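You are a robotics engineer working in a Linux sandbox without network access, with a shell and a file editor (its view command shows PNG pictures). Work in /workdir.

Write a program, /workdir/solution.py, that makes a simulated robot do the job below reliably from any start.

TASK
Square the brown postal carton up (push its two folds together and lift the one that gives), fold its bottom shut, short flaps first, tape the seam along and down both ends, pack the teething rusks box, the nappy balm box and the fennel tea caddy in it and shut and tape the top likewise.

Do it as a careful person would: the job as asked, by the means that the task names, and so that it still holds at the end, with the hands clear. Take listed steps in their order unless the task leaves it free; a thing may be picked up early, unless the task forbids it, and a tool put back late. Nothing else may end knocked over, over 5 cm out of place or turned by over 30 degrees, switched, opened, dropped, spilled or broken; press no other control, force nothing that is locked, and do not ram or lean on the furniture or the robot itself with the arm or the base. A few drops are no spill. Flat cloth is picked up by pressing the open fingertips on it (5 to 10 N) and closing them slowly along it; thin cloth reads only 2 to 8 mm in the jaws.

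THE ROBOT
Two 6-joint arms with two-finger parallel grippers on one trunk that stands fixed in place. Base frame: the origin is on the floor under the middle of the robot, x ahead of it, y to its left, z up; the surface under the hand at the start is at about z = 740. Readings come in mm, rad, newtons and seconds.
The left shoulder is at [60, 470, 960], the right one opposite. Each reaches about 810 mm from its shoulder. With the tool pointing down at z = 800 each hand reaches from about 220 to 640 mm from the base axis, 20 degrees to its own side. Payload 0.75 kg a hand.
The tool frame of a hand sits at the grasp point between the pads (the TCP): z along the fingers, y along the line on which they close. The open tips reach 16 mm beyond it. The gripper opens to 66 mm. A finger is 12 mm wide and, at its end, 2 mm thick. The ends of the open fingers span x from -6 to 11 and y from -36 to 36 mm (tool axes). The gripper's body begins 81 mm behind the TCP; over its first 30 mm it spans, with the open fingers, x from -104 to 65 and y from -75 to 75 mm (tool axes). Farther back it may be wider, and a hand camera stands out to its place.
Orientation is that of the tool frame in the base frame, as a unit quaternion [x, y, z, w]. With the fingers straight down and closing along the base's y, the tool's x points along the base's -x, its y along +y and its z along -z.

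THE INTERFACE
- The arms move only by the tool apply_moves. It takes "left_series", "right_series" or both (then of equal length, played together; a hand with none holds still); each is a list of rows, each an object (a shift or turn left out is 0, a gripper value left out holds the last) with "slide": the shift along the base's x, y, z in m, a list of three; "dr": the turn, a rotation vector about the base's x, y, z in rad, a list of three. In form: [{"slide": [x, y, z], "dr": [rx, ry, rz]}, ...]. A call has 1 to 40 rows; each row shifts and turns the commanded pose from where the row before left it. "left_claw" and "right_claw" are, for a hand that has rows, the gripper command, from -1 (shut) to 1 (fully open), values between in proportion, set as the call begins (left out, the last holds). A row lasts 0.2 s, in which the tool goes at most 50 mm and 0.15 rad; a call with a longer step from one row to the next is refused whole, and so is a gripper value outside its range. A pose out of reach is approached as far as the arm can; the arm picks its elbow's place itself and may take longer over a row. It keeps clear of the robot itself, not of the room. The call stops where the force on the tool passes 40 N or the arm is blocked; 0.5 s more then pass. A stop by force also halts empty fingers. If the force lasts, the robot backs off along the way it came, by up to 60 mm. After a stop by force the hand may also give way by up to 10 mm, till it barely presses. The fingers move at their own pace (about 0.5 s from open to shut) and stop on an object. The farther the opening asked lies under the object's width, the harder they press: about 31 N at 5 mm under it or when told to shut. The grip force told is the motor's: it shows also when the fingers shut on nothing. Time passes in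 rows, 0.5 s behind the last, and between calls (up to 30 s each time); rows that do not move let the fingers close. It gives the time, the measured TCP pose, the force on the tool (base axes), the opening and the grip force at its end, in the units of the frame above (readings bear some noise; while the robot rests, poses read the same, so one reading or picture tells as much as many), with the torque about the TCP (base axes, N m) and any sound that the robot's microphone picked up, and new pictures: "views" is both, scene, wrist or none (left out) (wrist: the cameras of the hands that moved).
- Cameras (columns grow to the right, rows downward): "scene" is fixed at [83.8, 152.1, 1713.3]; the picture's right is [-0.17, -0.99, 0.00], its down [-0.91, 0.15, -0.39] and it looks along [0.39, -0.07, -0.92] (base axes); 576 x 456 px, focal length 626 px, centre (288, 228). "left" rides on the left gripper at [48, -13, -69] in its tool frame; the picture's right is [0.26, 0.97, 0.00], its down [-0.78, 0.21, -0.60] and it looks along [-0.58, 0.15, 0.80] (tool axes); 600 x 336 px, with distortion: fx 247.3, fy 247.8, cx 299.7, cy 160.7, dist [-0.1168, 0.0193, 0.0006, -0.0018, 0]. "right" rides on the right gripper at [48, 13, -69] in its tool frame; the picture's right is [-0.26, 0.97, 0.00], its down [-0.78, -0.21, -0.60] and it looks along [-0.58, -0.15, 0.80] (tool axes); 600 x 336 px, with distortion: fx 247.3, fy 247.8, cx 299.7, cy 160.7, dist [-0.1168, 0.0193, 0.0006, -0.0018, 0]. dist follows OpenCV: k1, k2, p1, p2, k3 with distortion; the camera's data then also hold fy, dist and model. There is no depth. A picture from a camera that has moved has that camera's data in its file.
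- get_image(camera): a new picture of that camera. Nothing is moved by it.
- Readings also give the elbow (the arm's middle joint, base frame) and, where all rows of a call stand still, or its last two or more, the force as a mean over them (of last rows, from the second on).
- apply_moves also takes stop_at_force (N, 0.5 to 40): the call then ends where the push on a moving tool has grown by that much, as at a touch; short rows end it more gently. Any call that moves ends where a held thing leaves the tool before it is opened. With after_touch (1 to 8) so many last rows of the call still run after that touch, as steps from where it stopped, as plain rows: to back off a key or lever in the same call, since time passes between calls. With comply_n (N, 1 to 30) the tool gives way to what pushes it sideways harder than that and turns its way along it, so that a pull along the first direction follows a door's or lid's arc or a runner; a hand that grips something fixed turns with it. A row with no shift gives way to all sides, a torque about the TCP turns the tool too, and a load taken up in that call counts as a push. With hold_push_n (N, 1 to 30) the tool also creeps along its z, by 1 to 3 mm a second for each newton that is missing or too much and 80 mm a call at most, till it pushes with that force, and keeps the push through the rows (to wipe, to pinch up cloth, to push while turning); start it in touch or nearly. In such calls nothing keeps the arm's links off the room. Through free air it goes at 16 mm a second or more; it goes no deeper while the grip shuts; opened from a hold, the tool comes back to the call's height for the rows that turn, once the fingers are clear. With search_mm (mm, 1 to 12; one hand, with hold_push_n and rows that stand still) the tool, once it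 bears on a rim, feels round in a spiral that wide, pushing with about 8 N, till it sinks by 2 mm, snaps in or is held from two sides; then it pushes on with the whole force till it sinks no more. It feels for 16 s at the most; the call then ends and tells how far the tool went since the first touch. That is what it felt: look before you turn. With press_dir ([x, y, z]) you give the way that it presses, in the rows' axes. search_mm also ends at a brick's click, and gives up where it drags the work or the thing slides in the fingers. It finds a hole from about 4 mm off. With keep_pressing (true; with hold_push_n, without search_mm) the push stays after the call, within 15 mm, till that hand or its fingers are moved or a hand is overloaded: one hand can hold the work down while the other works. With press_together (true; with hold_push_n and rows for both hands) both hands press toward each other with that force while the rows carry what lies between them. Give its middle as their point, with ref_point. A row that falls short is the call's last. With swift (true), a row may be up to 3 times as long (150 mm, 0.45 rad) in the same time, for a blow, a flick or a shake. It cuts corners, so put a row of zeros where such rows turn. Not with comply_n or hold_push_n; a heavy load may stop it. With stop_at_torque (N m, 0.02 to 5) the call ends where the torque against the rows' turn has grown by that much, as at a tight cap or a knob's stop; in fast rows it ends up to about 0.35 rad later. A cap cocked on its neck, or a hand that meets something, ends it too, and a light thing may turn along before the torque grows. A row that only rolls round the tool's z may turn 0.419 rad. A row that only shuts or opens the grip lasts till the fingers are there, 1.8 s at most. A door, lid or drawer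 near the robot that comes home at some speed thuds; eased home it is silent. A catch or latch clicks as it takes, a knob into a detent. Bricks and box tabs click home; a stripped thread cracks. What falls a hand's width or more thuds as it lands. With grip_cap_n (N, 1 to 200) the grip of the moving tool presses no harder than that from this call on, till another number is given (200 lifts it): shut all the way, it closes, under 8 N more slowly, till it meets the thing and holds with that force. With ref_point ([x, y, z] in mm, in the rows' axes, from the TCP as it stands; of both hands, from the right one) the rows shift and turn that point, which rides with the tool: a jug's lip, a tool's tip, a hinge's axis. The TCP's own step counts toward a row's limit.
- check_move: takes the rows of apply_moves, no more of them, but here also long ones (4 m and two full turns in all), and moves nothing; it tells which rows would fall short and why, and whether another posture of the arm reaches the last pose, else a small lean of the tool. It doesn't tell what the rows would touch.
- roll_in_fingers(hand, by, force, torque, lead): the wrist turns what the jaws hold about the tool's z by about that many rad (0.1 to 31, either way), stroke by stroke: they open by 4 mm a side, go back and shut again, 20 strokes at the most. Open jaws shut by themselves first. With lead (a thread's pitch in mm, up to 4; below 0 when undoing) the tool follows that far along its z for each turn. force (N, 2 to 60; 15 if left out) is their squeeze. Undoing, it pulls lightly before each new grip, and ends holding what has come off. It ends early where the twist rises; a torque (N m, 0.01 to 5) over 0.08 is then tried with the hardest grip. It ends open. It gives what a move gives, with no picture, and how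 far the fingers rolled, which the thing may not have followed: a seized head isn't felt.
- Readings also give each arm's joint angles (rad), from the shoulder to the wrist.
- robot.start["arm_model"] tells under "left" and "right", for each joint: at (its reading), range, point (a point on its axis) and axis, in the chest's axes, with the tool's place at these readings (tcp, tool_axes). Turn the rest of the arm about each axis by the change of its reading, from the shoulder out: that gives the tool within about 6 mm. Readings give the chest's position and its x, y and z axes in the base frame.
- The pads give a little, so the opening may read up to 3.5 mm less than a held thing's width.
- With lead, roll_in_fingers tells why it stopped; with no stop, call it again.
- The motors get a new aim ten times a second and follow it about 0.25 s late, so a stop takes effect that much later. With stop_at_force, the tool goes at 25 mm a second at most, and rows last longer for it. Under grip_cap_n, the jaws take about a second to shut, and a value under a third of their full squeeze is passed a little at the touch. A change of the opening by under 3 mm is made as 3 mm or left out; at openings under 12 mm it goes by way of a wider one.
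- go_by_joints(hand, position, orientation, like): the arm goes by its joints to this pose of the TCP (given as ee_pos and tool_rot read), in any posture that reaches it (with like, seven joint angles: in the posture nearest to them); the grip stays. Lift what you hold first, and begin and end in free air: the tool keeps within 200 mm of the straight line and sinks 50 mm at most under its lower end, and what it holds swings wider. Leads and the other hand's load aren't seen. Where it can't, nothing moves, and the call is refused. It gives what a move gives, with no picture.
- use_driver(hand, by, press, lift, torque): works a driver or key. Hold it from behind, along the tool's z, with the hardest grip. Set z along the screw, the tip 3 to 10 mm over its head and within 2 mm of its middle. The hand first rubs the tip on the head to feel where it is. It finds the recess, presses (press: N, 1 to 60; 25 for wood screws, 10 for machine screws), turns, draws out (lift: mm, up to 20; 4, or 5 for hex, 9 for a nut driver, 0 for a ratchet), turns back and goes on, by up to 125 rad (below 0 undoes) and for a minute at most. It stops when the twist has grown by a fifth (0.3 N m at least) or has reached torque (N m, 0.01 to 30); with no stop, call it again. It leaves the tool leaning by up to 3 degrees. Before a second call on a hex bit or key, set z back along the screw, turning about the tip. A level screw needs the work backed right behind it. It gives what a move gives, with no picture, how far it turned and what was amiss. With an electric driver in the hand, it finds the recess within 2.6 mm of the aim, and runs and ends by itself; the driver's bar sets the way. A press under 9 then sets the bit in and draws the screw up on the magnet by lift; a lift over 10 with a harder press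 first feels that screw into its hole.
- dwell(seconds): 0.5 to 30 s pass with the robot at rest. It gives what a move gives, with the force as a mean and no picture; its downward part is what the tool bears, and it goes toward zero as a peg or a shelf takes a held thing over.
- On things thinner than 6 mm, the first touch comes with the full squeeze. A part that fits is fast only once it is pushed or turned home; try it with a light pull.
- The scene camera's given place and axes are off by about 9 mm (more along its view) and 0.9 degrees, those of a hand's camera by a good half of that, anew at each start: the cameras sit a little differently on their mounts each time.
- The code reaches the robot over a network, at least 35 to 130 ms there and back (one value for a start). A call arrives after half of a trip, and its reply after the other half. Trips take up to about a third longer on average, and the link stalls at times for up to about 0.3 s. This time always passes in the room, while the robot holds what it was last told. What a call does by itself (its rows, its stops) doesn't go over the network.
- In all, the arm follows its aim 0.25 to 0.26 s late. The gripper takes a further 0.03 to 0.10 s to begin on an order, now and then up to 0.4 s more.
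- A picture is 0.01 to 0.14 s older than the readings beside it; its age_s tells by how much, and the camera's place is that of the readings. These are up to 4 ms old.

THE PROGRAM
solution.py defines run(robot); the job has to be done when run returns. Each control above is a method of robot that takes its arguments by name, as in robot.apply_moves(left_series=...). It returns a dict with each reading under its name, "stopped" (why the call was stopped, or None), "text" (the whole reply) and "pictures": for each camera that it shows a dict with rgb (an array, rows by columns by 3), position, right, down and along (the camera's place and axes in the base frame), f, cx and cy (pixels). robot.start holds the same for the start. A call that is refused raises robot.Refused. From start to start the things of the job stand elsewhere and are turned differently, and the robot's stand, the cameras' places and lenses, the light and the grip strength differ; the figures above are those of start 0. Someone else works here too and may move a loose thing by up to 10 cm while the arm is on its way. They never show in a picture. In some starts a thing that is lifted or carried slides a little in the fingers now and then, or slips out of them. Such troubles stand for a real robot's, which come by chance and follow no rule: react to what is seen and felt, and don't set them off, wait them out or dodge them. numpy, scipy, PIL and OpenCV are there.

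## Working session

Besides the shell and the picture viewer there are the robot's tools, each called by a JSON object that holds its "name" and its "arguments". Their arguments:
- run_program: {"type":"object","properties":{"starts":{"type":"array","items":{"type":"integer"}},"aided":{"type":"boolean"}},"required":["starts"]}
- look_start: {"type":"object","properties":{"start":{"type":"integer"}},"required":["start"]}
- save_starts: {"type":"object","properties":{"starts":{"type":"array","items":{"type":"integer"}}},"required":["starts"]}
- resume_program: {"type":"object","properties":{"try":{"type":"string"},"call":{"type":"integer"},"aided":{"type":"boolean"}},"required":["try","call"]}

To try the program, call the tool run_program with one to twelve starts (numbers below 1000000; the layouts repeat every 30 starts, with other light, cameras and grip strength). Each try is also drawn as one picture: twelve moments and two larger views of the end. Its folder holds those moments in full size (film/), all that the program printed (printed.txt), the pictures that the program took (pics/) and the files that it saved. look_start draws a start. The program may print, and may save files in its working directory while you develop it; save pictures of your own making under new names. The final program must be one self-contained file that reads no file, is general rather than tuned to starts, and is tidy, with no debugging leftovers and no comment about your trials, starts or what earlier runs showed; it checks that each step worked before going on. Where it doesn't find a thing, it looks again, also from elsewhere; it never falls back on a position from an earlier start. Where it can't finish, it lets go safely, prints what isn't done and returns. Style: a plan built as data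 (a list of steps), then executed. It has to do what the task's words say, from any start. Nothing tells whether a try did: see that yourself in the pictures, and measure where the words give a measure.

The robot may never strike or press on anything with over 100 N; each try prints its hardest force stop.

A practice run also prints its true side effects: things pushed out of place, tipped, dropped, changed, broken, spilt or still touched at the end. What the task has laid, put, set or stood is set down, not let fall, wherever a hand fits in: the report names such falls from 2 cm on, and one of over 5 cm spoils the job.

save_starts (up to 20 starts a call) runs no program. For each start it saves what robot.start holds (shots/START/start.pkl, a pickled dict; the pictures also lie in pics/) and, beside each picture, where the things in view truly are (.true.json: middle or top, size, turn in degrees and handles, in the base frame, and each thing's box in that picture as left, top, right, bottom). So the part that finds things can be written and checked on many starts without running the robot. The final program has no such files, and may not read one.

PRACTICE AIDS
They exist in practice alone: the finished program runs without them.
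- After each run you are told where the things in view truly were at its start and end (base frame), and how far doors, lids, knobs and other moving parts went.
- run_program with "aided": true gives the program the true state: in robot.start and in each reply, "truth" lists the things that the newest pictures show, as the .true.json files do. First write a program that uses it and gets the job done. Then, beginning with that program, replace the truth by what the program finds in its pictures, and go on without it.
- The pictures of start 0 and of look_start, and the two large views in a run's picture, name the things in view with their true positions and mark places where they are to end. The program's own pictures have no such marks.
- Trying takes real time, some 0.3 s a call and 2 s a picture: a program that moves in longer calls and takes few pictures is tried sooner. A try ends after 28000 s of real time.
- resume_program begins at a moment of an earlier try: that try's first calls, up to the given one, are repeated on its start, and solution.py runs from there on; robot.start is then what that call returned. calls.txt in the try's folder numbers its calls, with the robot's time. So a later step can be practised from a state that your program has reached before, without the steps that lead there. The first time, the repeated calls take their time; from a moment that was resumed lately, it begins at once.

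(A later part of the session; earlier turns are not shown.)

```bash
cd /workdir; sed -n '/===== 22 tape/,$p' runs/123_start184/log.txt | grep -v "carton 3" | head -90 | cut -c1-120
```

```text
===== 22 tape_seam call 463 t950
466 tape gun [563 -423 2] err [4.5 1.8 -0.4]
469 tape gun [563 -423 2] err [5. 1.3 -0. ]
471 tape gun [563 -423 2] err [3.6 1.8 0. ]
473 tape gun [563 -423 2] err [4.1 1.6 -0.1]
480 T [160 50 56] (0, 0) > [160 -109 53] p57 e [0 -3 1] M0.2 w22 D490
484 T [160 40 56] > [159 3 35] p57 e [1 0 1] M0.2 w22 D499
488 T [158 -44 58] > [156 -2 -47] p59 e [2 0 2] M0.1 w22 D488
492 T [150 -46 58] > [149 1 -45] p58 e [0 -1 0] M0.3 w22 D481
496 T [135 -46 77] (-3, 0) > [134 3 -47] p77 e [1 0 0] M-0.5 w22 D547
500 T [135 -46 78] (-4, 0) > [135 4 -47] p77 e [0 0 0] M-0.6 w23 D552
504 T [135 -46 79] (-5, 0) > [134 3 -48] p78 e [0 1 0] M-0.6 w24 D558 rip
508 T [135 -28 79] (-5.8, 0) > [133 2 -33] p78 e [0 1 0] M-0.7 w25 D560 rip
512 T [135 -6 77] (-5.8, 0) > [135 4 -9] p75 e [1 0 -1] M-0.3 w25 D556
516 T [135 -6 77] (-7.3, 0) > [135 4 -9] p75 e [-1 0 -1] M-0.8 w26 D556 rip
520 T [132 20 66] > [136 0 13] p66 e [0 -3 1] M0.2 w22 D507
524 T [108 20 66] > [110 4 14] p66 e [0 -4 -2] M0.2 w22 D487
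528 T [102 11 66] (-1.5, -8) > [104 2 10] p64 e [3 1 -1] M-0.6 w23 D480 rip
532 T [78 11 66] (-1.5, -8) > [85 -2 10] p63 e [2 0 -1] M-0.4 w23 D456 rip
539 T [48 11 66] (-1.5, -8) > [57 -3 10] p63 e [3 1 -1] M-0.4 w23 D429 rip
543 T [18 11 66] (-1.5, -8) > [27 -2 10] p63 e [2 0 -1] M-0.5 w23 D402 rip, rip
547 T [-12 11 66] (-1.5, -8) > [-3 1 10] p63 e [2 0 -1] M-0.4 w23 D377 rip
551 T [-42 11 66] (-1.5, -8) > [-34 -1 10] p63 e [1 1 0] M-0.4 w23 D350 rip, rip
555 T [-72 11 66] (-1.5, -8) > [-64 0 10] p63 e [0 1 2] M-0.4 w23 D327 rip, rip
559 T [-102 11 66] (-1.5, -8) > [-91 -2 10] p62 e [0 1 4] M-0.6 w23 D303 rip
563 T [-121 11 66] (-1.5, -8) > [-112 -2 10] p63 e [1 1 5] M-0.5 w23 D288 rip
568 T [-143 8 28] > [-138 -3 6] p28 e [1 3 6] M0.3 w22 D152
572 T [-142 -11 28] > [-144 -1 -16] p28 e [2 2 5] M0.4 w22 D144
576 T [-135 -11 28] (6, 0) > [-136 -4 -26] p32 e [2 0 8] M0.8 w24 D148
580 T [-135 -11 28] (7.5, 0) > [-136 -7 -27] p33 e [2 1 8] M0.8 w25 D149 rip
584 T [-135 -24 28] (9.0, -1) > [-136 -8 -42] p34 e [3 3 7] M0.9 w25 D151 rip
588 T [-135 -32 28] (10.5, -1) > [-137 -10 -56] p36 e [4 2 8] M1.0 w26 D152 snap, rip
TROUBLE the tape parted on the way
590 HEARD snap
===== 20 fold_top_long_flaps call 617 t1191
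===== 21 hold_shut call 627 t1244
638 carton 2 upright [386 -71 12 88 90 90 90 97] err [-0.9 1.3 0.2] [0 0 0 2 -5] 2.6s
===== 22 tape_seam call 638 t1274
641 tape gun [564 -422 0] err [6.4 2. 0. ] roll 0 0 (0, 769.0, 769.0)
644 tape gun [564 -422 0] err [6.9 1.6 0. ]
647 tape gun [564 -422 0] err [5.3 1.7 0.3]
649 tape gun [564 -422 0] err [4.8 2.3 0.5]
651 tape gun [564 -422 0] err [5.1 2.3 0.3]
658 T [160 50 56] (0, 0) > [155 -109 51] p57 e [2 -1 1] M0.2 w22 D485
662 T [160 40 56] > [157 2 38] p57 e [1 0 2] M0.2 w22 D499
666 T [158 -44 58] > [158 -2 -47] p59 e [1 0 2] M0.1 w22 D492
670 T [150 -46 58] > [153 0 -43] p58 e [0 0 2] M0.3 w22 D485
674 T [135 -46 77] (-3, 0) > [135 4 -49] p77 e [2 -1 -1] M-0.6 w22 D545
678 T [135 -46 78] (-4, 0) > [134 4 -49] p77 e [1 -1 -2] M-0.7 w23 D551
682 T [135 -46 79] (-5, 0) > [134 5 -50] p78 e [1 0 -2] M-0.6 w24 D556 rip
686 T [135 -28 79] (-5.8, 0) > [133 5 -36] p78 e [0 -2 -1] M-0.7 w25 D559 rip
690 T [135 -6 77] (-5.8, 0) > [134 4 -12] p75 e [0 1 -3] M-0.3 w25 D554
694 T [135 -6 77] (-7.3, 0) > [134 4 -12] p75 e [0 0 -2] M-0.8 w26 D554 rip
698 T [132 20 66] > [132 2 11] p66 e [1 -3 -1] M0.3 w22 D503
702 T [108 20 66] > [111 4 12] p66 e [-1 -2 -2] M0.1 w22 D482
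706 T [102 11 66] (-1.5, -8) > [105 4 10] p63 e [3 -2 -1] M-0.6 w23 D478 rip
710 T [78 11 66] (-1.5, -8) > [87 -3 10] p63 e [1 -2 -1] M-0.4 w23 D457 rip
717 T [48 11 66] (-1.5, -8) > [56 -2 10] p63 e [5 -1 -2] M-0.4 w23 D429 rip
721 T [18 11 66] (-1.5, -8) > [26 2 10] p63 e [2 -2 -1] M-0.5 w23 D402 rip, rip
725 T [-12 11 66] (-1.5, -8) > [-4 1 10] p63 e [3 0 -1] M-0.5 w23 D375 rip
729 T [-42 11 66] (-1.5, -8) > [-32 0 10] p62 e [1 2 -1] M-0.5 w23 D349 rip, rip
733 T [-72 11 66] (-1.5, -8) > [-65 -2 10] p63 e [4 2 0] M-0.4 w23 D325 rip
737 T [-102 11 66] (-1.5, -8) > [-93 0 10] p62 e [2 0 0] M-0.5 w23 D302 rip, rip
741 T [-121 11 66] (-1.5, -8) > [-112 -1 10] p62 e [1 2 0] M-0.4 w23 D288 rip
746 T [-143 8 28] > [-141 0 4] p28 e [3 1 8] M0.3 w22 D152
750 T [-142 -11 28] > [-145 0 -17] p28 e [1 0 8] M0.3 w22 D144
754 T [-135 -11 28] (6, 0) > [-136 -4 -28] p32 e [4 0 7] M0.7 w24 D148 rip
758 T [-135 -24 28] (7.5, -1) > [-135 -5 -40] p32 e [3 0 7] M0.7 w24 D149
762 T [-135 -34 28] (9.0, -1) > [-135 -9 -56] p33 e [3 1 7] M0.9 w25 D150 snap, rip
TROUBLE the tape parted on the way
764 HEARD snap
===== 20 fold_top_long_flaps call 791 t1509
===== 21 hold_shut call 801 t1562
812 carton 2 upright [386 -70 12 88 90 90 90 97] err [-0.3 0.8 0.6] [0 0 0 2 -5] 2.6s
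===== 22 tape_seam call 812 t1591
815 tape gun [560 -421 1] err [6. 1.3 -0.4] roll 0 0 (0, 769.0, 769.0)
818 tape gun [560 -421 1] err [5.7 1. -0.3]
821 tape gun [560 -421 1] err [4.9 1.3 -0.1]
823 tape gun [560 -421 1] err [4.6 1.7 0.1]
825 tape gun [560 -421 1] err [5.2 1.7 -0. ]
832 T [160 50 56] (0, 0) > [159 -111 51] p57 e [0 -2 -1] M0.2 w22 D491
836 T [160 40 56] > [159 2 41] p56 e [-1 0 1] M0.1 w22 D501
840 T [158 -44 58] > [158 -1 -47] p58 e [0 0 2] M0.2 w22 D492
844 T [150 -46 58] > [150 0 -46] p59 e [2 -1 2] M0.3 w22 D485
848 T [135 -46 77] (-3, 0) > [135 4 -46] p77 e [-1 -1 -1] M-0.5 w22 D547
852 T [135 -46 78] (-4, 0) > [136 5 -47] p77 e [-1 -2 -1] M-0.6 w23 D554
856 T [135 -46 79] (-5, 0) > [133 4 -47] p79 e [2 -2 -2] M-0.6 w24 D559 rip
860 T [135 -28 79] (-5.8, 0) > [135 5 -34] p77 e [-1 -2 0] M-0.7 w25 D560 rip
864 T [135 -6 77] (-5.8, 0) > [135 5 -10] p75 e [0 -1 -1] M-0.3 w25 D556 rip
868 T [132 20 66] > [135 6 14] p66 e [0 -5 -3] M0.2 w22 D508
```

```bash
cd /workdir; wc -l dev/f/*.py; cat dev/f/h_things.py
```

```text
   98 dev/f/a_base.py
  280 dev/f/b_arm.py
  312 dev/f/c_see.py
  115 dev/f/d_models.py
  147 dev/f/e_eyes.py
  584 dev/f/g_carton.py
  368 dev/f/h_things.py
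   69 dev/f/i_plan.py
 1973 total
# ---------------------------------------------------------------- picking things up

LOOKOUTS = ((290, 340, 1000), (380, 380, 1030), (250, 440, 1030), (350, 220, 1080), (470, 300, 1060),
            (470, 470, 1060), (230, 550, 1030))


def sightings(job, name, *rests):
    """Looks for a thing with a hand's camera, from one place after another."""
    side = HANDS[name]
    job.arms.grip(**{name: OPEN})
    for x, y, z in LOOKOUTS:
        job.arms.swing(**{name: Pose(vec(x, side * y, z), DOWN)})
        seen = job.eyes.thing(name, [thing._replace(x=x + 140, y=side * y) for thing in rests], 220)
        if seen:
            yield seen


def close_in(job, name, thing, grasp, opening, least, leeway=8):
    """Finds a thing and lowers the open fingers round it. At the looks on the way the share `least` of its outline must
    show, and it must keep its place within `leeway`. Gives the thing as it lies."""
    arms, backward = job.arms, grasp.axes[:, 0] * vec(1, 1, 0)
    for _ in range(3):
        seen = next(sightings(job, name, thing), None)
        check(seen, f"the {thing.name} isn't to be seen")
        thing = seen
        arms.grip(**{name: opening})
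        for move, above, back, more in ((arms.swing, 130, 45, 17), (arms.fly, 55, 25, 0), (arms.fly, 42, 0, 0)):
            move(thing.site(), **{name: moved(grasp, above * Z + back * backward)})
            seen = job.eyes.thing(name, [thing], 110, least)
            if not seen or np.hypot(seen.x - thing.x, seen.y - thing.y) > leeway + more:
                break
            thing = seen
        else:
            arms.go(thing.site(), 8, **{name: grasp})
            if arms.hands[name].miss()[2] < 7:
                return thing
        arms.fly(thing.site(), **{name: moved(grasp, 150 * Z)})
    raise Trouble(f"the fingers don't get round the {thing.name}")


# ---------------------------------------------------------------- packing

FLOOR = 747.0


def pack(job, good, height, width, grasp, turn, spots):
    """Carries one of the goods into the carton, lowers it at the first of `spots` and shoves it on to the second.
    `grasp` is how deep the fingers take it, how far they lean and how far they are off its middle."""
    arms, (depth, lean, off) = job.arms, grasp
    grasp = tip_at(vec(off, 0, height - depth), rot(Y, lean) @ axes_zx(-Z, -X))
    if good.name in job.brought and not any(sightings(job, "left", good)):
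        return
    good = close_in(job, "left", good, grasp, width + 18, least=0.24)
    arms.grip(15, left=0)

    def set_down(frame):
        arms.go(frame, 4, left=[moved(grasp, 6 * Z), moved(grasp, -2 * Z)])
        arms.grip(left=width + 12)
        job.carried = None

    def put_back():
        here, over = arms.left.goal, within(good.site(), moved(grasp, 200 * Z))
        arms.fly(speed=15, left=[here._replace(position=at_height(here.position, over.position[2])), over])
        arms.fly(good.site(), 15, left=moved(grasp, 20 * Z))
        set_down(good.site())

    def check_grip():
        check(abs(arms.left.opening - width) < 9, f"the {good.name} isn't in the fingers")

    def inside(spot, above=0):
        frame = within(job.carton.site(), Pose(vec(*spot, 0), rot(Z, turn - 90)))
        return frame._replace(position=at_height(frame.position, FLOOR + above))

    check_grip()
    arms.go(good.site(), 8, left=moved(grasp, 30 * Z))
    job.carried = Carried("left", put_back)
    lifted, over = moved(good.site(), 156 * Z), inside(spots[0], 198)
    passing = Pose(over.position + 200 * Y, slerp(lifted.axes, over.axes, 0.6))
    arms.fly(speed=25, left=[within(frame, grasp) for frame in (lifted, passing)])
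    job.look()
    job.brought.add(good.name)
    arms.fly(inside(spots[0], 198), 25, left=grasp)
    check_grip()
    arms.fly(inside(spots[0], 50), 15, left=grasp)
    arms.go(inside(spots[0]), 6, rest=2, left=grasp)
    slid = max(0, arms.left.miss()[2] - 2)
    check(slid < depth, f"the {good.name} doesn't go down")
    grasp = moved(grasp, slid * Z)
    arms.go(speed=6, left=[within(frame, grasp) for frame in (inside(spots[0], 8), inside(spots[1], 6))])
    check(np.linalg.norm(arms.left.miss()) < 9 and job.stays(), f"the {good.name} doesn't get to its spot")
    check_grip()
    set_down(inside(spots[1]))
    way_out = inside(spots[1], 30), inside(mix(vec(*spots[1]), vec(*spots[0]), 0.4), 70), inside(spots[1], 160)
    arms.fly(speed=15, left=[within(frame, grasp) for frame in way_out])
    top = points_in(inside(spots[1]), [(x, y, height) for x in range(-14, 15, 4) for y in range(-14, 15, 4)])
    card = job.eyes.colour_at("left", "kraft", top)[0]
    arms.fly(moved(inside(spots[1], 183), 200 * Y), left=grasp)
    check((card < 0.7).sum() >= (card > 0.7).sum() / 3, f"the {good.name} isn't to be seen in the carton")


# ---------------------------------------------------------------- taping

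ROLLER, ROLLER_RADIUS, GUN_WEIGHT, GUN_CENTRE = vec(142.5, -51.5, 0), 12.0, 3.5, vec(20, 0, 0)


def gun_load(weight):
    return Load(weight, *[GUN_GRIP.axes.T @ (point - GUN_GRIP.position) for point in (GUN_CENTRE, ROLLER)])


def nose_down(pitch):
    return rot(Y, pitch) @ rot(X, 90)


def raising(gun, slip):
    """The grip's path that rears the lying gun up on its nose, so that its weight never twists it in the fingers."""
    lying, grip = gun.site(), moved(GUN_GRIP, max(0, -slip[5] - 4) * Z)
    roller, reared = lying.position + lying.axes @ ROLLER, rot(Z, min(5, gun.yaw)) @ nose_down(66)
    path = []
    for t in np.linspace(0, 1, 13):
        axes = slerp(lying.axes, reared, t)
        flat = axes[2, 2]
        height = TABLE + 29 * flat + ROLLER_RADIUS * np.sqrt(max(0, 1 - flat ** 2)) + 150 * max(0, 0.6 - flat)
        nose = at_height(roller - 110 * t * lying.axes[:, 0], height)
        path.append(within(Pose(nose - axes @ ROLLER, axes), grip))
    return path


def check_handle(job):
    check(14 < job.arms.right.opening < 32, "the tape gun's handle isn't in the fingers")


def take_gun(job):
    arms = job.arms
    gun = close_in(job, "right", GUN, GUN_GRIP, 53, least=0.38)
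    job.gun_place, job.gun_slip = job.gun_place or gun, np.zeros(6)
    arms.grip(right=0)
    check_handle(job)
    job.carried = Carried("right", lambda: lay_gun_down(job))
    arms.go(speed=12, turn=0.06, right=raising(gun, job.gun_slip)[1:])
    check_handle(job)
    arms.right.load = gun_load(GUN_WEIGHT)


def lay_gun_down(job):
    arms, path = job.arms, raising(job.gun_place, job.gun_slip)[::-1]
    job.carried = Carried("right", lambda: lay_gun_down(job))
    arms.go(speed=20, right=[moved(path[0], 60 * Z), path[0]])
    arms.right.load = gun_load(2)
    arms.go(speed=10, turn=0.06, rest=2, right=path[1:])
    arms.right.load, job.carried = Load(), None
    arms.grip(right=53)
    arms.fly(speed=20, right=moved(path[-1], 130 * Z))


TURNING_SPOT = vec(440, -400, 0)
# For each roll at which a fallen gun rests: the roll and pitch from which it drops into the next better rest.
TIPPED = {180: {"roll": 265, "pitch": 8}, -90: {"roll": -32, "pitch": -3}}


def range_of(point):
    return np.linalg.norm((point - shoulder("right"))[:2])


def is_far(gun):
    return range_of(points_in(gun.site(), -60 * X)) > 500


def find_gun(job):
    """A sighting from afar counts only if a look from nearer confirms it."""
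    for gun in sightings(job, "right", *GUN_RESTS):
        if is_far(gun):
            job.arms.swing(right=in_reach("right", Pose(vec(gun.x - 150, gun.y + 20, 1050), DOWN), 200))
            gun = job.eyes.thing("right", [gun], 60)
        if gun:
            return gun
    raise Trouble("the tape gun isn't to be seen")


def shove_gun(job, gun):
    """With the fingertips on its roll: draws a lying gun nearer, or pushes a standing one over onto its plate."""
    def tips(shift, above, force=0):
        point = at_height(roll.mean(0), roll[:, 2].max() + above) + shift
        return tip_at(point, rot(Y, -40 * ramp(range_of(point), 530, 650)) @ DOWN, -force * Z)

    arms, roll = job.arms, corners_of(gun.parts()[1:2])
    first, last, level, push = ZERO, TURNING_SPOT - vec(gun.x, gun.y, 0), 0, 8
    if gun.roll == -90:
        first, last, level, push = 55 * gun.site().axes[:, 1], -45 * gun.site().axes[:, 1], -25, 0
    arms.grip(right=20)
    arms.fly(speed=15, right=[tips(first, 100), tips(first, 25)])
    arms.go(speed=6, right=[tips(first, level), tips(first, level, push), tips(last, level, push), tips(last, level)])
    arms.fly(speed=15, right=tips(last, 150))


def drag_gun(job, gun):
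    """Drags it by its handle, as far as one grip allows: round toward its heading, on by a quarter toward lying on its
    plate, or back to its place."""
    def on_table(gun):
        return moved(within(gun.site(), gun.tilt()), (TABLE + 1 - corners_of(gun.parts())[:, 2].min()) * Z)

    arms, backward = job.arms, abs(wrap(gun.yaw)) > 115
    grasp = Pose(gun.tilt().axes @ vec(-60, -18, 0), GUN_GRIP.axes @ rot(Z, 180 * backward))
    gun = close_in(job, "right", gun, grasp, 60, least=0.38, leeway=14)
    arms.grip(right=0)
    check(14 < arms.right.opening < 40, "the tape gun's handle isn't in the fingers")
    gun = gun._replace(yaw=wrap(gun.yaw))
    turned = gun._replace(x=TURNING_SPOT[0], y=TURNING_SPOT[1], yaw=55 * np.sign(gun.yaw) if backward else -20)
    end = turned if backward else turned._replace(**TIPPED[gun.roll]) if gun.roll else job.gun_place
    states = np.r_[np.linspace(gun[-5:], turned[-5:], 12), np.linspace(turned[-5:], end[-5:], 12)]
    grip = within(inverted(gun.tilt()), grasp)
    arms.go(speed=10, turn=0.08, rest=2, right=[within(on_table(Thing(*gun[:-5], *state)), grip) for state in states])
    arms.grip(right=OPEN)
    pointing_down = arms.right.goal._replace(axes=end.site().axes @ grasp.axes)
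    arms.fly(speed=12, right=[pointing_down, moved(pointing_down, 130 * Z)])


def tidy_gun(job):
    """A gun that slid in the fingers, or out of them, is brought back to its place."""
    for _ in range(8):
        gun = find_gun(job)
        if not gun.roll and is_near(gun, *job.gun_place[-3:], 30, 15):
            return
        (shove_gun if is_far(gun) else drag_gun)(job, gun)
    raise Trouble("the tape gun isn't back in its place")


class Taping:
    """Leads the gun's roller over the carton. A waypoint is the roller's place along the seam and above the flaps, the
    gun's pitch, and the push along the seam and upward. After each move a look tells where the roller truly is."""

    def __init__(self, job):
        self.job, self.arms = job, job.arms
        self.shift, self.twist = np.zeros((2, 3))
        self.roller, self.last, self.sounds = None, None, ""
        job.carried = Carried("right", self.break_off)

    def site(self):
        return moved(self.job.carton.site(), 5.25 * Z)

    def pose(self, along, above, pitch, push=(0, 0), aside=0):
        axes, force = from_rotvec(self.twist) @ nose_down(pitch), vec(push[0], 0, push[1])
        moment = np.cross(axes @ (ROLLER - GUN_GRIP.position), force)
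        moment += np.cross(axes @ (GUN_CENTRE - GUN_GRIP.position), 2 * Z)
        give = rot(Z, moment @ axes[:, 2] / 110)
        position = vec(along, aside, above) + self.shift + axes @ (GUN_GRIP.position - ROLLER)
        return Pose(position, axes @ give @ GUN_GRIP.axes, force)

    def go(self, *waypoints, speed=4, free=(0, 0)):
        """`free` tells whether nothing holds the roller along the seam, and up and down, so that a miss that way can
        be made up for. Gives whether tape was heard to run."""
        self.last = waypoints[-1]
        self.arms.go(self.site(), speed, rest=2, right=[self.pose(*waypoint) for waypoint in waypoints])
        heard = self.arms.heard
        self.sounds += heard
        check_handle(self.job)
        gun, self.job.carton, self.job.gun_slip = self.job.eyes.held_gun(self.job.carton, self.job.gun_slip)
        gun = within(inverted(self.site()), gun)
        self.roller = gun.position + gun.axes @ ROLLER
        along, above, pitch, *rest = waypoints[-1]
        wanted = vec(along, rest[1] if len(rest) > 1 else 0, above)
        self.shift -= vec(0.8 * free[0], 0.6, 0.8 * free[1]) * (self.roller - wanted)
        self.twist += 0.4 * vec(1, all(free), 1) * to_rotvec(nose_down(pitch) @ gun.axes.T)
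        return "rip" in heard

    def far_end(self):
        self.go((160, 50, 56, (0, 0), -120), speed=25, free=(1, 1))
        self.go((160, 40, 56), speed=20, free=(1, 1))
        self.go((158, 10, 56), (158, -44, 58), speed=8, free=(1, 1))
        self.go((150, -46, 58), speed=8, free=(1, 1))
        pitch, force = 77, 3
        self.go((140, -46, 60, (-1, 0)), (135, -46, pitch, (-force, 0)))
        while "rip" not in self.sounds:
            pitch, force = pitch + 1, force + 1
            check(force < 9, "the tape doesn't take on the far end")
            self.go((135, -46, pitch, (-force, 0)))
        force = max(force + 0.8, 5.5)
        self.go((135, -46, pitch, (-force, 0)), (135, -28, pitch, (-force, 0)))
        for harder in (0, 1.5, 3):
            if self.go((135, -6, pitch - 2, (-force - harder, 0))):
                break

    def top(self):
        push = (-1.5, -8)
        self.go((135, -6, 72), (139, 6, 66), (132, 20, 66))
        self.go((108, 20, 66), free=(1, 1))
        self.go((104, 12, 66), (102, 11, 66, push))
        self.go((78, 11, 66, push))
        hold_aside(self.job)
        along = 78
        while self.roller[0] > -105:
            along -= min(30, self.roller[0] + 110)
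            check(along > -150, "the roller doesn't get along the seam")
            self.go((along, 11, 66, push))
        return along

    def near_end(self, along):
        self.go((along, 11, 66), (self.roller[0] - 8, 19, 58), (-132, 18, 40), (-143, 8, 28), free=(1, 1))
        above, force = -11, 6
        self.go((-142, above, 28), free=(1, 1))
        if abs(self.roller[2] - above) > 3:
            self.go((-142, above, 28), free=(1, 1))
        while not self.go((-135, above, 28), (-135, above, 28, (force, 0))):
            force += 1.5
            check(force < 12, "the tape doesn't take on the near end")
        check(self.roller[2] < 0, "the roller slipped off the near end")
        taped_to = self.roller[2]
        while self.roller[2] > -41 or taped_to > -36:
            above, force = above - np.clip(self.roller[2] + 43, -5, 13), force + 1.5
            check(force < 17, "the tape doesn't run down the near end")
            if self.go((-135, above, 28, (force, -1))):
                taped_to = self.roller[2]
        check("snap" not in self.sounds, "the tape parted on the way")
        self.go((-135, above, 28), (-150, above, 30), (-157, 6, 38))
        self.go((-165, 60, 45), speed=8)
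        self.go((-100, 85, 60, (0, 0), -200), speed=20)
        check("snap" in self.sounds, "the tape wasn't cut")

    def break_off(self):
        """Takes the gun off the carton from wherever it is, which cuts the tape, and lays it down."""
        along, above, pitch = self.last[:3]
        along, above = (160 * np.sign(along), above) if abs(along) > LONG else (along, max(above, 20))
        way = (along, above, pitch), (along, 80, mix(pitch, 60, 0.6)), (along, 85, 60, (0, 0), -200)
        self.arms.go(speed=8, right=[in_reach("right", within(self.site(), self.pose(*each)), 200) for each in way])
        lay_gun_down(self.job)


BESIDE_SEAM = rot(X, -40) @ axes_zx(-Z, -Y)


def hold_aside(job):
    """Once the tape holds the far end, the left hand moves out of the gun's way and presses the left flap."""
    arms, site = job.arms, job.carton.site()
    arms.go(site, 5, rest=0, left=tip_at(vec(-70, 0, 9), HOLDING))
    arms.fly(site, 20, left=[tip_at(vec(-82, 3, 24), HOLDING), tip_at(vec(-90, 110, 50), HOLDING),
                             tip_at(vec(-20, 110, 50), BESIDE_SEAM), tip_at(vec(-10, 62, 25), BESIDE_SEAM)])
    arms.go(site, 4, rest=2, left=[tip_at(vec(-10, 56, 9), BESIDE_SEAM, -force * Z) for force in (0, 15)])


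def tape_seam(job):
    if job.attempt and job.gun_place:
        tidy_gun(job)
    take_gun(job)
    taping = Taping(job)
    taping.far_end()
    taping.near_end(taping.top())


def put_gun_away(job):
    arms, site = job.arms, job.carton.site()
    if job.carried:
        arms.go(site, 5, rest=0, left=tip_at(vec(-10, 56, 9), BESIDE_SEAM))
        arms.fly(site, 20, left=[tip_at(vec(-10, out, above), BESIDE_SEAM) for out, above in ((62, 40), (170, 120))])
        lay_gun_down(job)
    tidy_gun(job)


def check_tape(job):
    """All along the seam, and well down the near end, the tape must show, more orange than the card on either side."""
    arms, site = job.arms, job.look().site()
    lines = [points_in(site, [(along, aside, 5) for along in range(-110, 111, 10)]) for aside in (-50, -12, 12, 50)]
    right, *tape, left = job.eyes.colour_at("scene", "orange", *lines)
    check((np.minimum(*tape) < np.fmin(left, right) + 0.15).sum() < 4, "the tape doesn't cover the seam")
    arms.grip(right=OPEN)
    arms.swing(right=CLEAR["right"])
    arms.swing(site, right=Pose(vec(-165, -13, 100), DOWN))
    lines = [points_in(site, [(-123.5, aside, -down) for down in range(15, 41, 5)]) for aside in (-40, -12, 12, 40)]
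    right, *tape, left = job.eyes.colour_at("right", "orange", *lines)
    check((np.maximum(*tape) < np.fmin(left, right) + 0.15).sum() < 4, "the tape doesn't reach down the near end")
```

```bash
cd /workdir; cat dev/f/a_base.py dev/f/b_arm.py dev/f/i_plan.py
```

```text
"""Square up a postal carton, fold and tape its bottom, pack the three goods, and fold and tape its top.

Lengths are in mm, forces in N, and angles in degrees unless they belong to joints or rotation vectors.
The job is the list PLAN at the end of the file; every step looks, acts and checks what it did.
"""
import re
from collections import namedtuple
from contextlib import suppress

import cv2
import numpy as np
from scipy.spatial.transform import Rotation

TABLE = 740.0
X, Y, Z = np.eye(3)
ZERO = np.zeros(3)
DOWN = np.diag([-1.0, 1.0, -1.0])
HANDS = {"left": 1, "right": -1}


class Trouble(Exception):
    """A step didn't come out as it should."""


def check(condition, complaint):
    if not condition:
        raise Trouble(complaint)


# ---------------------------------------------------------------- geometry

def vec(*values):
    return np.array(values, float)


def unit(v):
    return np.asarray(v, float) / np.linalg.norm(v)


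def sind(angle):
    return np.sin(np.radians(angle))


def cosd(angle):
    return np.cos(np.radians(angle))


def wrap(angle, period=360):
    return (angle + period / 2) % period - period / 2


def ramp(value, low, high):
    return np.clip((value - low) / (high - low), 0, 1)


def mix(one, other, t):
    return one + (other - one) * t


def from_rotvec(v):
    return cv2.Rodrigues(np.asarray(v, float))[0]


def to_rotvec(R):
    return Rotation.from_matrix(R).as_rotvec()


def rot(axis, angle):
    return from_rotvec(unit(axis) * np.radians(angle))


def slerp(R0, R1, t):
    return from_rotvec(to_rotvec(R1 @ R0.T) * t) @ R0


def axes_zy(z, y):
    """The axes whose z is given and whose y is nearest to the given one."""
    x = unit(np.cross(y, z))
    return np.column_stack([x, np.cross(unit(z), x), unit(z)])


def axes_zx(z, x):
    """The axes whose z is given and whose x is nearest to the given one."""
    return axes_zy(z, np.cross(z, x))


def heading(direction):
    return np.degrees(np.arctan2(direction[1], direction[0]))


def at_height(point, z):
    return vec(point[0], point[1], z)


def is_near(thing, x, y, yaw, distance, angle):
    return np.hypot(thing.x - x, thing.y - y) < distance and abs(wrap(thing.yaw - yaw)) < angle


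# ---------------------------------------------------------------- moving the arms

TO_ELBOW, FOREARM, TO_TCP, TO_TIP, REACH = vec(59.55, 0, 300), 300.0, 199.7, 16.0, 600.0
STIFFNESS = vec(80, 220, 180, 25, 40, 15)
PLAY = np.radians([0.13, 0.25, 0.23, 0.2, 0.15, 0.17])
PLAY_PER_GIVE = vec(0, 0.5, 0.3, 0, 0, 0.2)
OPEN = 66.0

Arm = namedtuple("Arm", "position axes jacobian elbow wrist")
Pose = namedtuple("Pose", "position axes force", defaults=[ZERO])
Load = namedtuple("Load", "weight centre contact", defaults=[0, ZERO, ZERO])
BASE = Pose(ZERO, np.eye(3))


def tip_at(point, axes, force=ZERO):
    """The pose that has the fingertips at this point, pushing with this force."""
    return Pose(point - TO_TIP * axes[:, 2], axes, force)


def moved(pose, shift):
    return pose._replace(position=pose.position + shift)


def between(one, other, t):
    return Pose(mix(one.position, other.position, t), slerp(one.axes, other.axes, t), mix(one.force, other.force, t))


def listed(path):
    return path if isinstance(path, list) else [path]


def within(frame, poses):
    """A pose, or a list of poses, that is given in a frame, in the base's axes."""
    if isinstance(poses, list):
        return [within(frame, pose) for pose in poses]
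    return Pose(frame.position + frame.axes @ poses.position, frame.axes @ poses.axes, frame.axes @ poses.force)


def points_in(frame, points):
    return frame.position + np.asarray(points) @ frame.axes.T


def inverted(frame):
    return Pose(-frame.axes.T @ frame.position, frame.axes.T)


def both(pose, *waypoints):
    """A path for each hand: pose(side, *waypoint), where side is 1 on the left and -1 on the right."""
    return {hand: [pose(side, *waypoint) for waypoint in waypoints or [()]] for hand, side in HANDS.items()}


def shoulder(hand):
    return vec(60, 470 * HANDS[hand], 960)


def forward(hand, q):
    """Where an arm's parts are at these joint angles."""
    side, base = -HANDS[hand], shoulder(hand)
    waist = from_rotvec(side * q[0] * Z)
    elbow = base + waist @ from_rotvec(q[1] * Y) @ TO_ELBOW
    forearm = waist @ from_rotvec((q[1] + q[2]) * Y)
    wrist = elbow + FOREARM * forearm[:, 2]
    rolled = forearm @ from_rotvec(side * q[3] * Z)
    axes = rolled @ from_rotvec(q[4] * Y) @ from_rotvec(side * q[5] * Z)
    position = wrist + TO_TCP * axes[:, 2]
    hinges = vec(side * Z, waist[:, 1], waist[:, 1], side * forearm[:, 2], rolled[:, 1], side * axes[:, 2])
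    levers = position - vec(base, base, elbow, wrist, wrist, wrist)
    return Arm(position, axes, np.c_[np.cross(hinges, levers) / 1000, hinges].T, elbow, wrist)


def inverse(hand, pose, near=None):
    """The joint angles for a pose of the tool: those nearest to `near`, or those with the wrist unwound."""
    side, upper = -HANDS[hand], np.linalg.norm(TO_ELBOW)
    to_wrist = pose.position - TO_TCP * pose.axes[:, 2] - shoulder(hand)
    cosine = (to_wrist @ to_wrist - upper ** 2 - FOREARM ** 2) / (2 * upper * FOREARM)
    if cosine > 1.02:
        raise Trouble(f"the {hand} hand can't reach {pose.position.round()}")
    bend, crook = np.arccos(min(cosine, 1)), np.arctan2(TO_ELBOW[0], TO_ELBOW[2])
    waist = np.arctan2(to_wrist[1], to_wrist[0])
    lean = np.arctan2(np.hypot(*to_wrist[:2]), to_wrist[2])
    lean -= np.arctan2(FOREARM * np.sin(bend), upper + FOREARM * np.cos(bend))
    M = (from_rotvec(waist * Z) @ from_rotvec((lean + bend) * Y)).T @ pose.axes
    q = vec(side * waist, lean - crook, bend + crook, side * np.arctan2(M[1, 2], M[0, 2]),
            np.arccos(np.clip(M[2, 2], -1, 1)), side * np.arctan2(M[2, 1], -M[2, 0]))
    if near is None:
        return q
    postures = [q, q * vec(1, 1, 1, 1, -1, 1) + vec(0, 0, 0, np.pi, 0, np.pi)]
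    postures = [near + wrap(posture - near, 2 * np.pi) for posture in postures]
    return min(postures, key=lambda posture: np.abs(posture - near).sum())


def in_reach(hand, pose, leeway=25):
    """The pose, drawn toward the shoulder by up to `leeway` where the arm is too short for it."""
    to_wrist = pose.position - TO_TCP * pose.axes[:, 2] - shoulder(hand)
    return moved(pose, -np.clip(np.linalg.norm(to_wrist) - REACH, 0, leeway) * unit(to_wrist))


def sag(arm, hand):
    """How far the soft joints give under the arm's own weight."""
    def lever(point, pivot, joint):
        return np.cross(point - pivot, Z) @ arm.jacobian[3:, joint] / 1000

    return np.radians([0, lever(1.1 * arm.elbow + 1.2 * arm.wrist + 0.5 * arm.position, 2.8 * shoulder(hand), 1),
                       lever(0.4 * arm.wrist + 1.2 * arm.position, 1.6 * arm.elbow, 2),
                       2.2 * lever(arm.position, arm.wrist, 3), 1.2 * lever(arm.position, arm.wrist, 4), 0])


def strain(arm, force, point):
    """How far the joints must be driven on for a point of the tool to exert this force."""
    return arm.jacobian.T @ np.r_[force, np.cross(arm.axes @ point, force) / 1000] / STIFFNESS


class Hand:
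    """One arm. `reading` is where its tool is read to be, `pose` where it is given the joints' `offsets`, and `goal`
    where it should be. `aim` is what the motors are told, which lies beyond the goal by as much as the joints give
    under weight, friction and the wanted push."""

    def __init__(self, name, readings):
        self.name = name
        self.offsets, self.slack = np.zeros((2, 6))
        self.read(readings)
        self.load, self.holds = Load(), False
        self.goal = self.pose
        self.aim = self.aims([self.goal])[0]

    def read(self, readings):
        self.reading = Pose(vec(*readings[f"{self.name}_ee_pos"]),
                            Rotation.from_quat(readings[f"{self.name}_tool_rot"]).as_matrix())
        self.angles = np.delete(readings[f"{self.name}_joint angles"], 2)
        self.force = vec(*readings[f"{self.name}_force"])
        self.opening = readings[f"{self.name}_grip_width"]
        self.correct(self.offsets)

    def correct(self, offsets):
        self.offsets, self.joints = offsets, self.angles + offsets
        told, true = forward(self.name, self.angles), forward(self.name, self.joints)
        self.pose = Pose(self.reading.position + true.position - told.position,
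                         true.axes @ told.axes.T @ self.reading.axes)
        self.tip = self.pose.position + TO_TIP * self.pose.axes[:, 2]

    def aims(self, poses):
        q, driven, aims = self.joints, None, []
        for pose in [self.goal] + poses:
            q = inverse(self.name, pose, q)
            arm = forward(self.name, q)
            push = strain(arm, pose.force, self.load.contact)
            if driven is not None:
                self.slack = np.clip(self.slack + np.degrees(q + push - driven) / 0.15, -1, 1)
                give = push + sag(arm, self.name) + strain(arm, self.load.weight * Z, self.load.centre)
                give += (PLAY + PLAY_PER_GIVE * abs(give)) * self.slack
                aims.append(Pose(*forward(self.name, q + give - self.offsets)[:2]))
            driven = q + push
        return aims

    def row(self, aim):
        slide, turn = aim.position - self.aim.position, to_rotvec(aim.axes @ self.aim.axes.T)
        slide = np.round(slide * 49 / max(49, np.linalg.norm(slide)), 1)
        turn = np.round(turn * 0.147 / max(0.147, np.linalg.norm(turn)), 3)
        self.aim = Pose(self.aim.position + slide, from_rotvec(turn) @ self.aim.axes)
        return {"slide": np.round(slide / 1000, 4).tolist(), "dr": turn.tolist()}

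    def miss(self):
        return self.pose.position - self.goal.position

    def trim(self, gain=0.7, along=None):
        """Has the next move make up for the miss of the last one, which must not be due to a touch."""
        miss = self.miss()
        if along is None:
            turn = from_rotvec(gain * to_rotvec(self.pose.axes @ self.goal.axes.T))
            self.aim = Pose(self.aim.position + gain * miss, turn @ self.aim.axes)
        else:
            self.aim = moved(self.aim, gain * (miss @ along) * along)


class Arms:
    """Both arms. Paths are given as left=... and right=..., each a pose or a list of poses in the given frame."""

    def __init__(self, robot):
        self.robot = robot
        self.hands = {name: Hand(name, robot.start) for name in HANDS}
        self.left, self.right = self.hands.values()
        self.heard = ""

    def note(self, reply):
        for hand in self.hands.values():
            hand.read(reply)
        self.heard += str(reply.get("heard") or "")
        return reply

    def go(self, frame=BASE, speed=30, turn=0.11, rest=1, options=None, **paths):
        """Follows the paths together, at most `speed` mm and `turn` rad a row, and rests for some rows."""
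        paths = {name: within(frame, listed(path)) for name, path in paths.items()}
        poses = {name: [self.hands[name].goal] for name in paths}
        for k in range(max(map(len, paths.values()))):
            legs = {name: (poses[name][-1], path[min(k, len(path) - 1)]) for name, path in paths.items()}
            count = max(max(np.linalg.norm(b.position - a.position) / speed,
                            np.linalg.norm(b.force - a.force) / min(3, 0.4 * speed),
                            np.linalg.norm(to_rotvec(b.axes @ a.axes.T)) / turn, 1) for a, b in legs.values())
            for name, leg in legs.items():
                poses[name] += [between(*leg, t) for t in np.linspace(0, 1, 1 + int(np.ceil(count)))[1:]]
        aims = {name: self.hands[name].aims(row[1:] + row[-1:] * rest) for name, row in poses.items()}
        for name, row in poses.items():
            self.hands[name].goal = row[-1]
        self.heard = ""
        self.play(aims, options or {})

    def play(self, aims, options):
        """Sends the rows. A stop slackens both arms; after a harmless one they take up their way again. A load at
        arm's length can read as a push, and open fingers that shift on the card as a thing let go."""
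        stops = 0
        while any(aims.values()):
            rows = {f"{name}_series": [self.hands[name].row(aim) for aim in row[:40]] for name, row in aims.items()}
            why = self.note(self.robot.apply_moves(**rows, **options))["stopped"]
            if not why:
                aims = {name: row[40:] for name, row in aims.items()}
                continue
            stops += 1
            reached = int((re.findall(r"row (\d+)", why) or [1])[0])
            left_over = max(1, len(next(iter(aims.values()))) - reached + 1)
            for name, hand in self.hands.items():
                row = aims.get(name, [hand.aim] * left_over)[-left_over:]
                aims[name] = [between(hand.reading, row[0], t) for t in np.linspace(0, 1, 6)[1:]] + row
                hand.aim = hand.reading
            if "left the tool" in why:
                allowed = 0 if self.left.holds or self.right.holds else 3
            else:
                allowed = 1 if self.right.load.weight else 0
            if stops > allowed:
                for hand in self.hands.values():
                    hand.goal = hand.pose
                raise Trouble(why)

    def fly(self, frame=BASE, speed=30, **paths):
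        """Follows paths that end in free air."""
        paths = {name: [in_reach(name, pose) for pose in within(frame, listed(path))] for name, path in paths.items()}
        self.go(speed=speed, **paths)
        for name in paths:
            self.hands[name].trim()

    def swing(self, frame=BASE, **paths):
        """Goes through free air to the paths' ends by turning each joint evenly."""
        ends = {name: (inverse(name, self.hands[name].goal, self.hands[name].joints),
                       inverse(name, in_reach(name, within(frame, listed(path)[-1])))) for name, path in paths.items()}
        shares = np.linspace(0, 1, 2 + int(max(np.abs(b - a).max() for a, b in ends.values()) / 0.2))[1:]
        self.fly(**{name: [Pose(*forward(name, mix(*end, t))[:2]) for t in shares] for name, end in ends.items()})

    def grip(self, force=200, **openings):
        """Sets the fingers' opening; 0 shuts them, with at most this force."""
        options = {f"{name}_claw": min(1.0, 2 * opening / OPEN - 1) for name, opening in openings.items()}
        hands = {name: self.hands[name] for name in openings}
        for hand in hands.values():
            hand.holds = False
        self.go(rest=3 if force == 200 else 7, options={**options, "grip_cap_n": force},
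                **{name: hand.goal for name, hand in hands.items()})
        for name, hand in hands.items():
            hand.holds = openings[name] == 0 and hand.opening > 0.3

    def touch(self, frame, **paths):
        """Lowers the hands in small steps until they stop following; gives how far above the paths' ends that was."""
        poses = {name: within(frame, listed(path)[-1]) for name, path in paths.items()}
        step, height, heights = 2.5, 7.0, {}
        self.go(speed=5, **{name: moved(pose, height * Z) for name, pose in poses.items()})
        free = {name: (self.hands[name].miss()[2], self.hands[name].force[2]) for name in poses}
        while len(heights) < len(poses):
            height -= step
            if height < -18:
                raise Trouble("the fingers met nothing")
            before = {name: self.hands[name].pose.position[2] for name in poses if name not in heights}
            self.go(speed=4, **{name: moved(poses[name], height * Z) for name in before})
            for name, was in before.items():
                hand, (miss, force) = self.hands[name], free[name]
                z = hand.pose.position[2]
                if hand.force[2] - force > 12 or (was - z < 0.2 * step and hand.miss()[2] - miss > 3):
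                    heights[name] = z - poses[name].position[2]
        return heights

    def wait(self, seconds):
        self.note(self.robot.dwell(seconds=seconds))


# ---------------------------------------------------------------- the plan

# `back` is how many of the steps before it are done over when a step is tried again, and `place` is where both hands
# reach the standing carton for it.
Step = namedtuple("Step", "what action arguments back place", defaults=[(), 0, None])
ATTEMPTS = 4

PLAN = [
    Step("find the carton", survey),
    Step("draw the flat carton into reach", drag_into_reach),
    Step("square the carton up", square_up, back=1),
    Step("stand it bottom up", stand_up, back=1),
    Step("spread the long bottom flaps", spread_long_flaps, place=INVERTED_PLACE),
    Step("fold the short bottom flaps", fold_bottom_short_flaps, place=INVERTED_PLACE),
    Step("turn the seam toward the gun", slide, BOTTOM_TAPING_PLACE),
    Step("fold the long bottom flaps", fold_bottom_long_flaps, place=BOTTOM_TAPING_PLACE),
    Step("hold the bottom shut", hold_shut, back=1),
    Step("tape the bottom", tape_seam, back=2),
    Step("put the tape gun back", put_gun_away),
    Step("make sure of the bottom's tape", check_tape, back=4),
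    Step("tip the carton over", tip_over),
    Step("set it on its bottom", set_upright),
    Step("pack the teething rusks box", pack, (RUSKS, 70, 46, (22, -12, 0), 0, ((-20, -13), (-44, -13))),
         place=PACKING_PLACE),
    Step("pack the nappy balm box", pack, (BALM, 34, 40, (16, -12, -15), 90, ((45, -12), (-17, -12))),
         place=PACKING_PLACE),
    Step("pack the fennel tea caddy", pack, (CADDY, 72, 53, (22, 10, 0), 0, ((-12, 45), (-12, 45))),
         place=PACKING_PLACE),
    Step("turn the carton for its short flaps", slide, SHUTTING_PLACE),
    Step("fold the short top flaps", fold_top_short_flaps, place=SHUTTING_PLACE),
    Step("turn the seam toward the gun", slide, TOP_TAPING_PLACE),
    Step("fold the long top flaps", fold_top_long_flaps, place=TOP_TAPING_PLACE),
    Step("hold the top shut", hold_shut, back=1),
    Step("tape the top", tape_seam, back=2),
    Step("put the tape gun back", put_gun_away),
    Step("make sure of the top's tape", check_tape, back=4),
    Step("take the hands away", Job.stand_clear),
]


def succeeds(job, steps):
    """Carries out the steps. After a mishap it frees the hands and looks how things stand."""
    try:
        for step in steps:
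            if step.place and max(job.carton.left, job.carton.right) < 25:
                slide(job, *step.place, slack=3)
            step.action(job, *step.arguments)
            job.might_be = []
        return True
    except job.mishaps as mishap:
        print(f"Trying to {step.what}: {mishap}.")
    for remedy in (job.put_back, job.let_go, job.take_stock):
        try:
            remedy()
        except job.mishaps as mishap:
            print(f"After that: {mishap}.")
    return False


def run(robot):
    job = Job(robot)
    for index, step in enumerate(PLAN):
        for job.attempt in range(ATTEMPTS):
            if succeeds(job, PLAN[index - (step.back if job.attempt else 0):index + 1]):
                break
        else:
            print("Not done:", "; ".join(step.what for step in PLAN[index:]))
            return
    print("The carton is packed and taped.")
```

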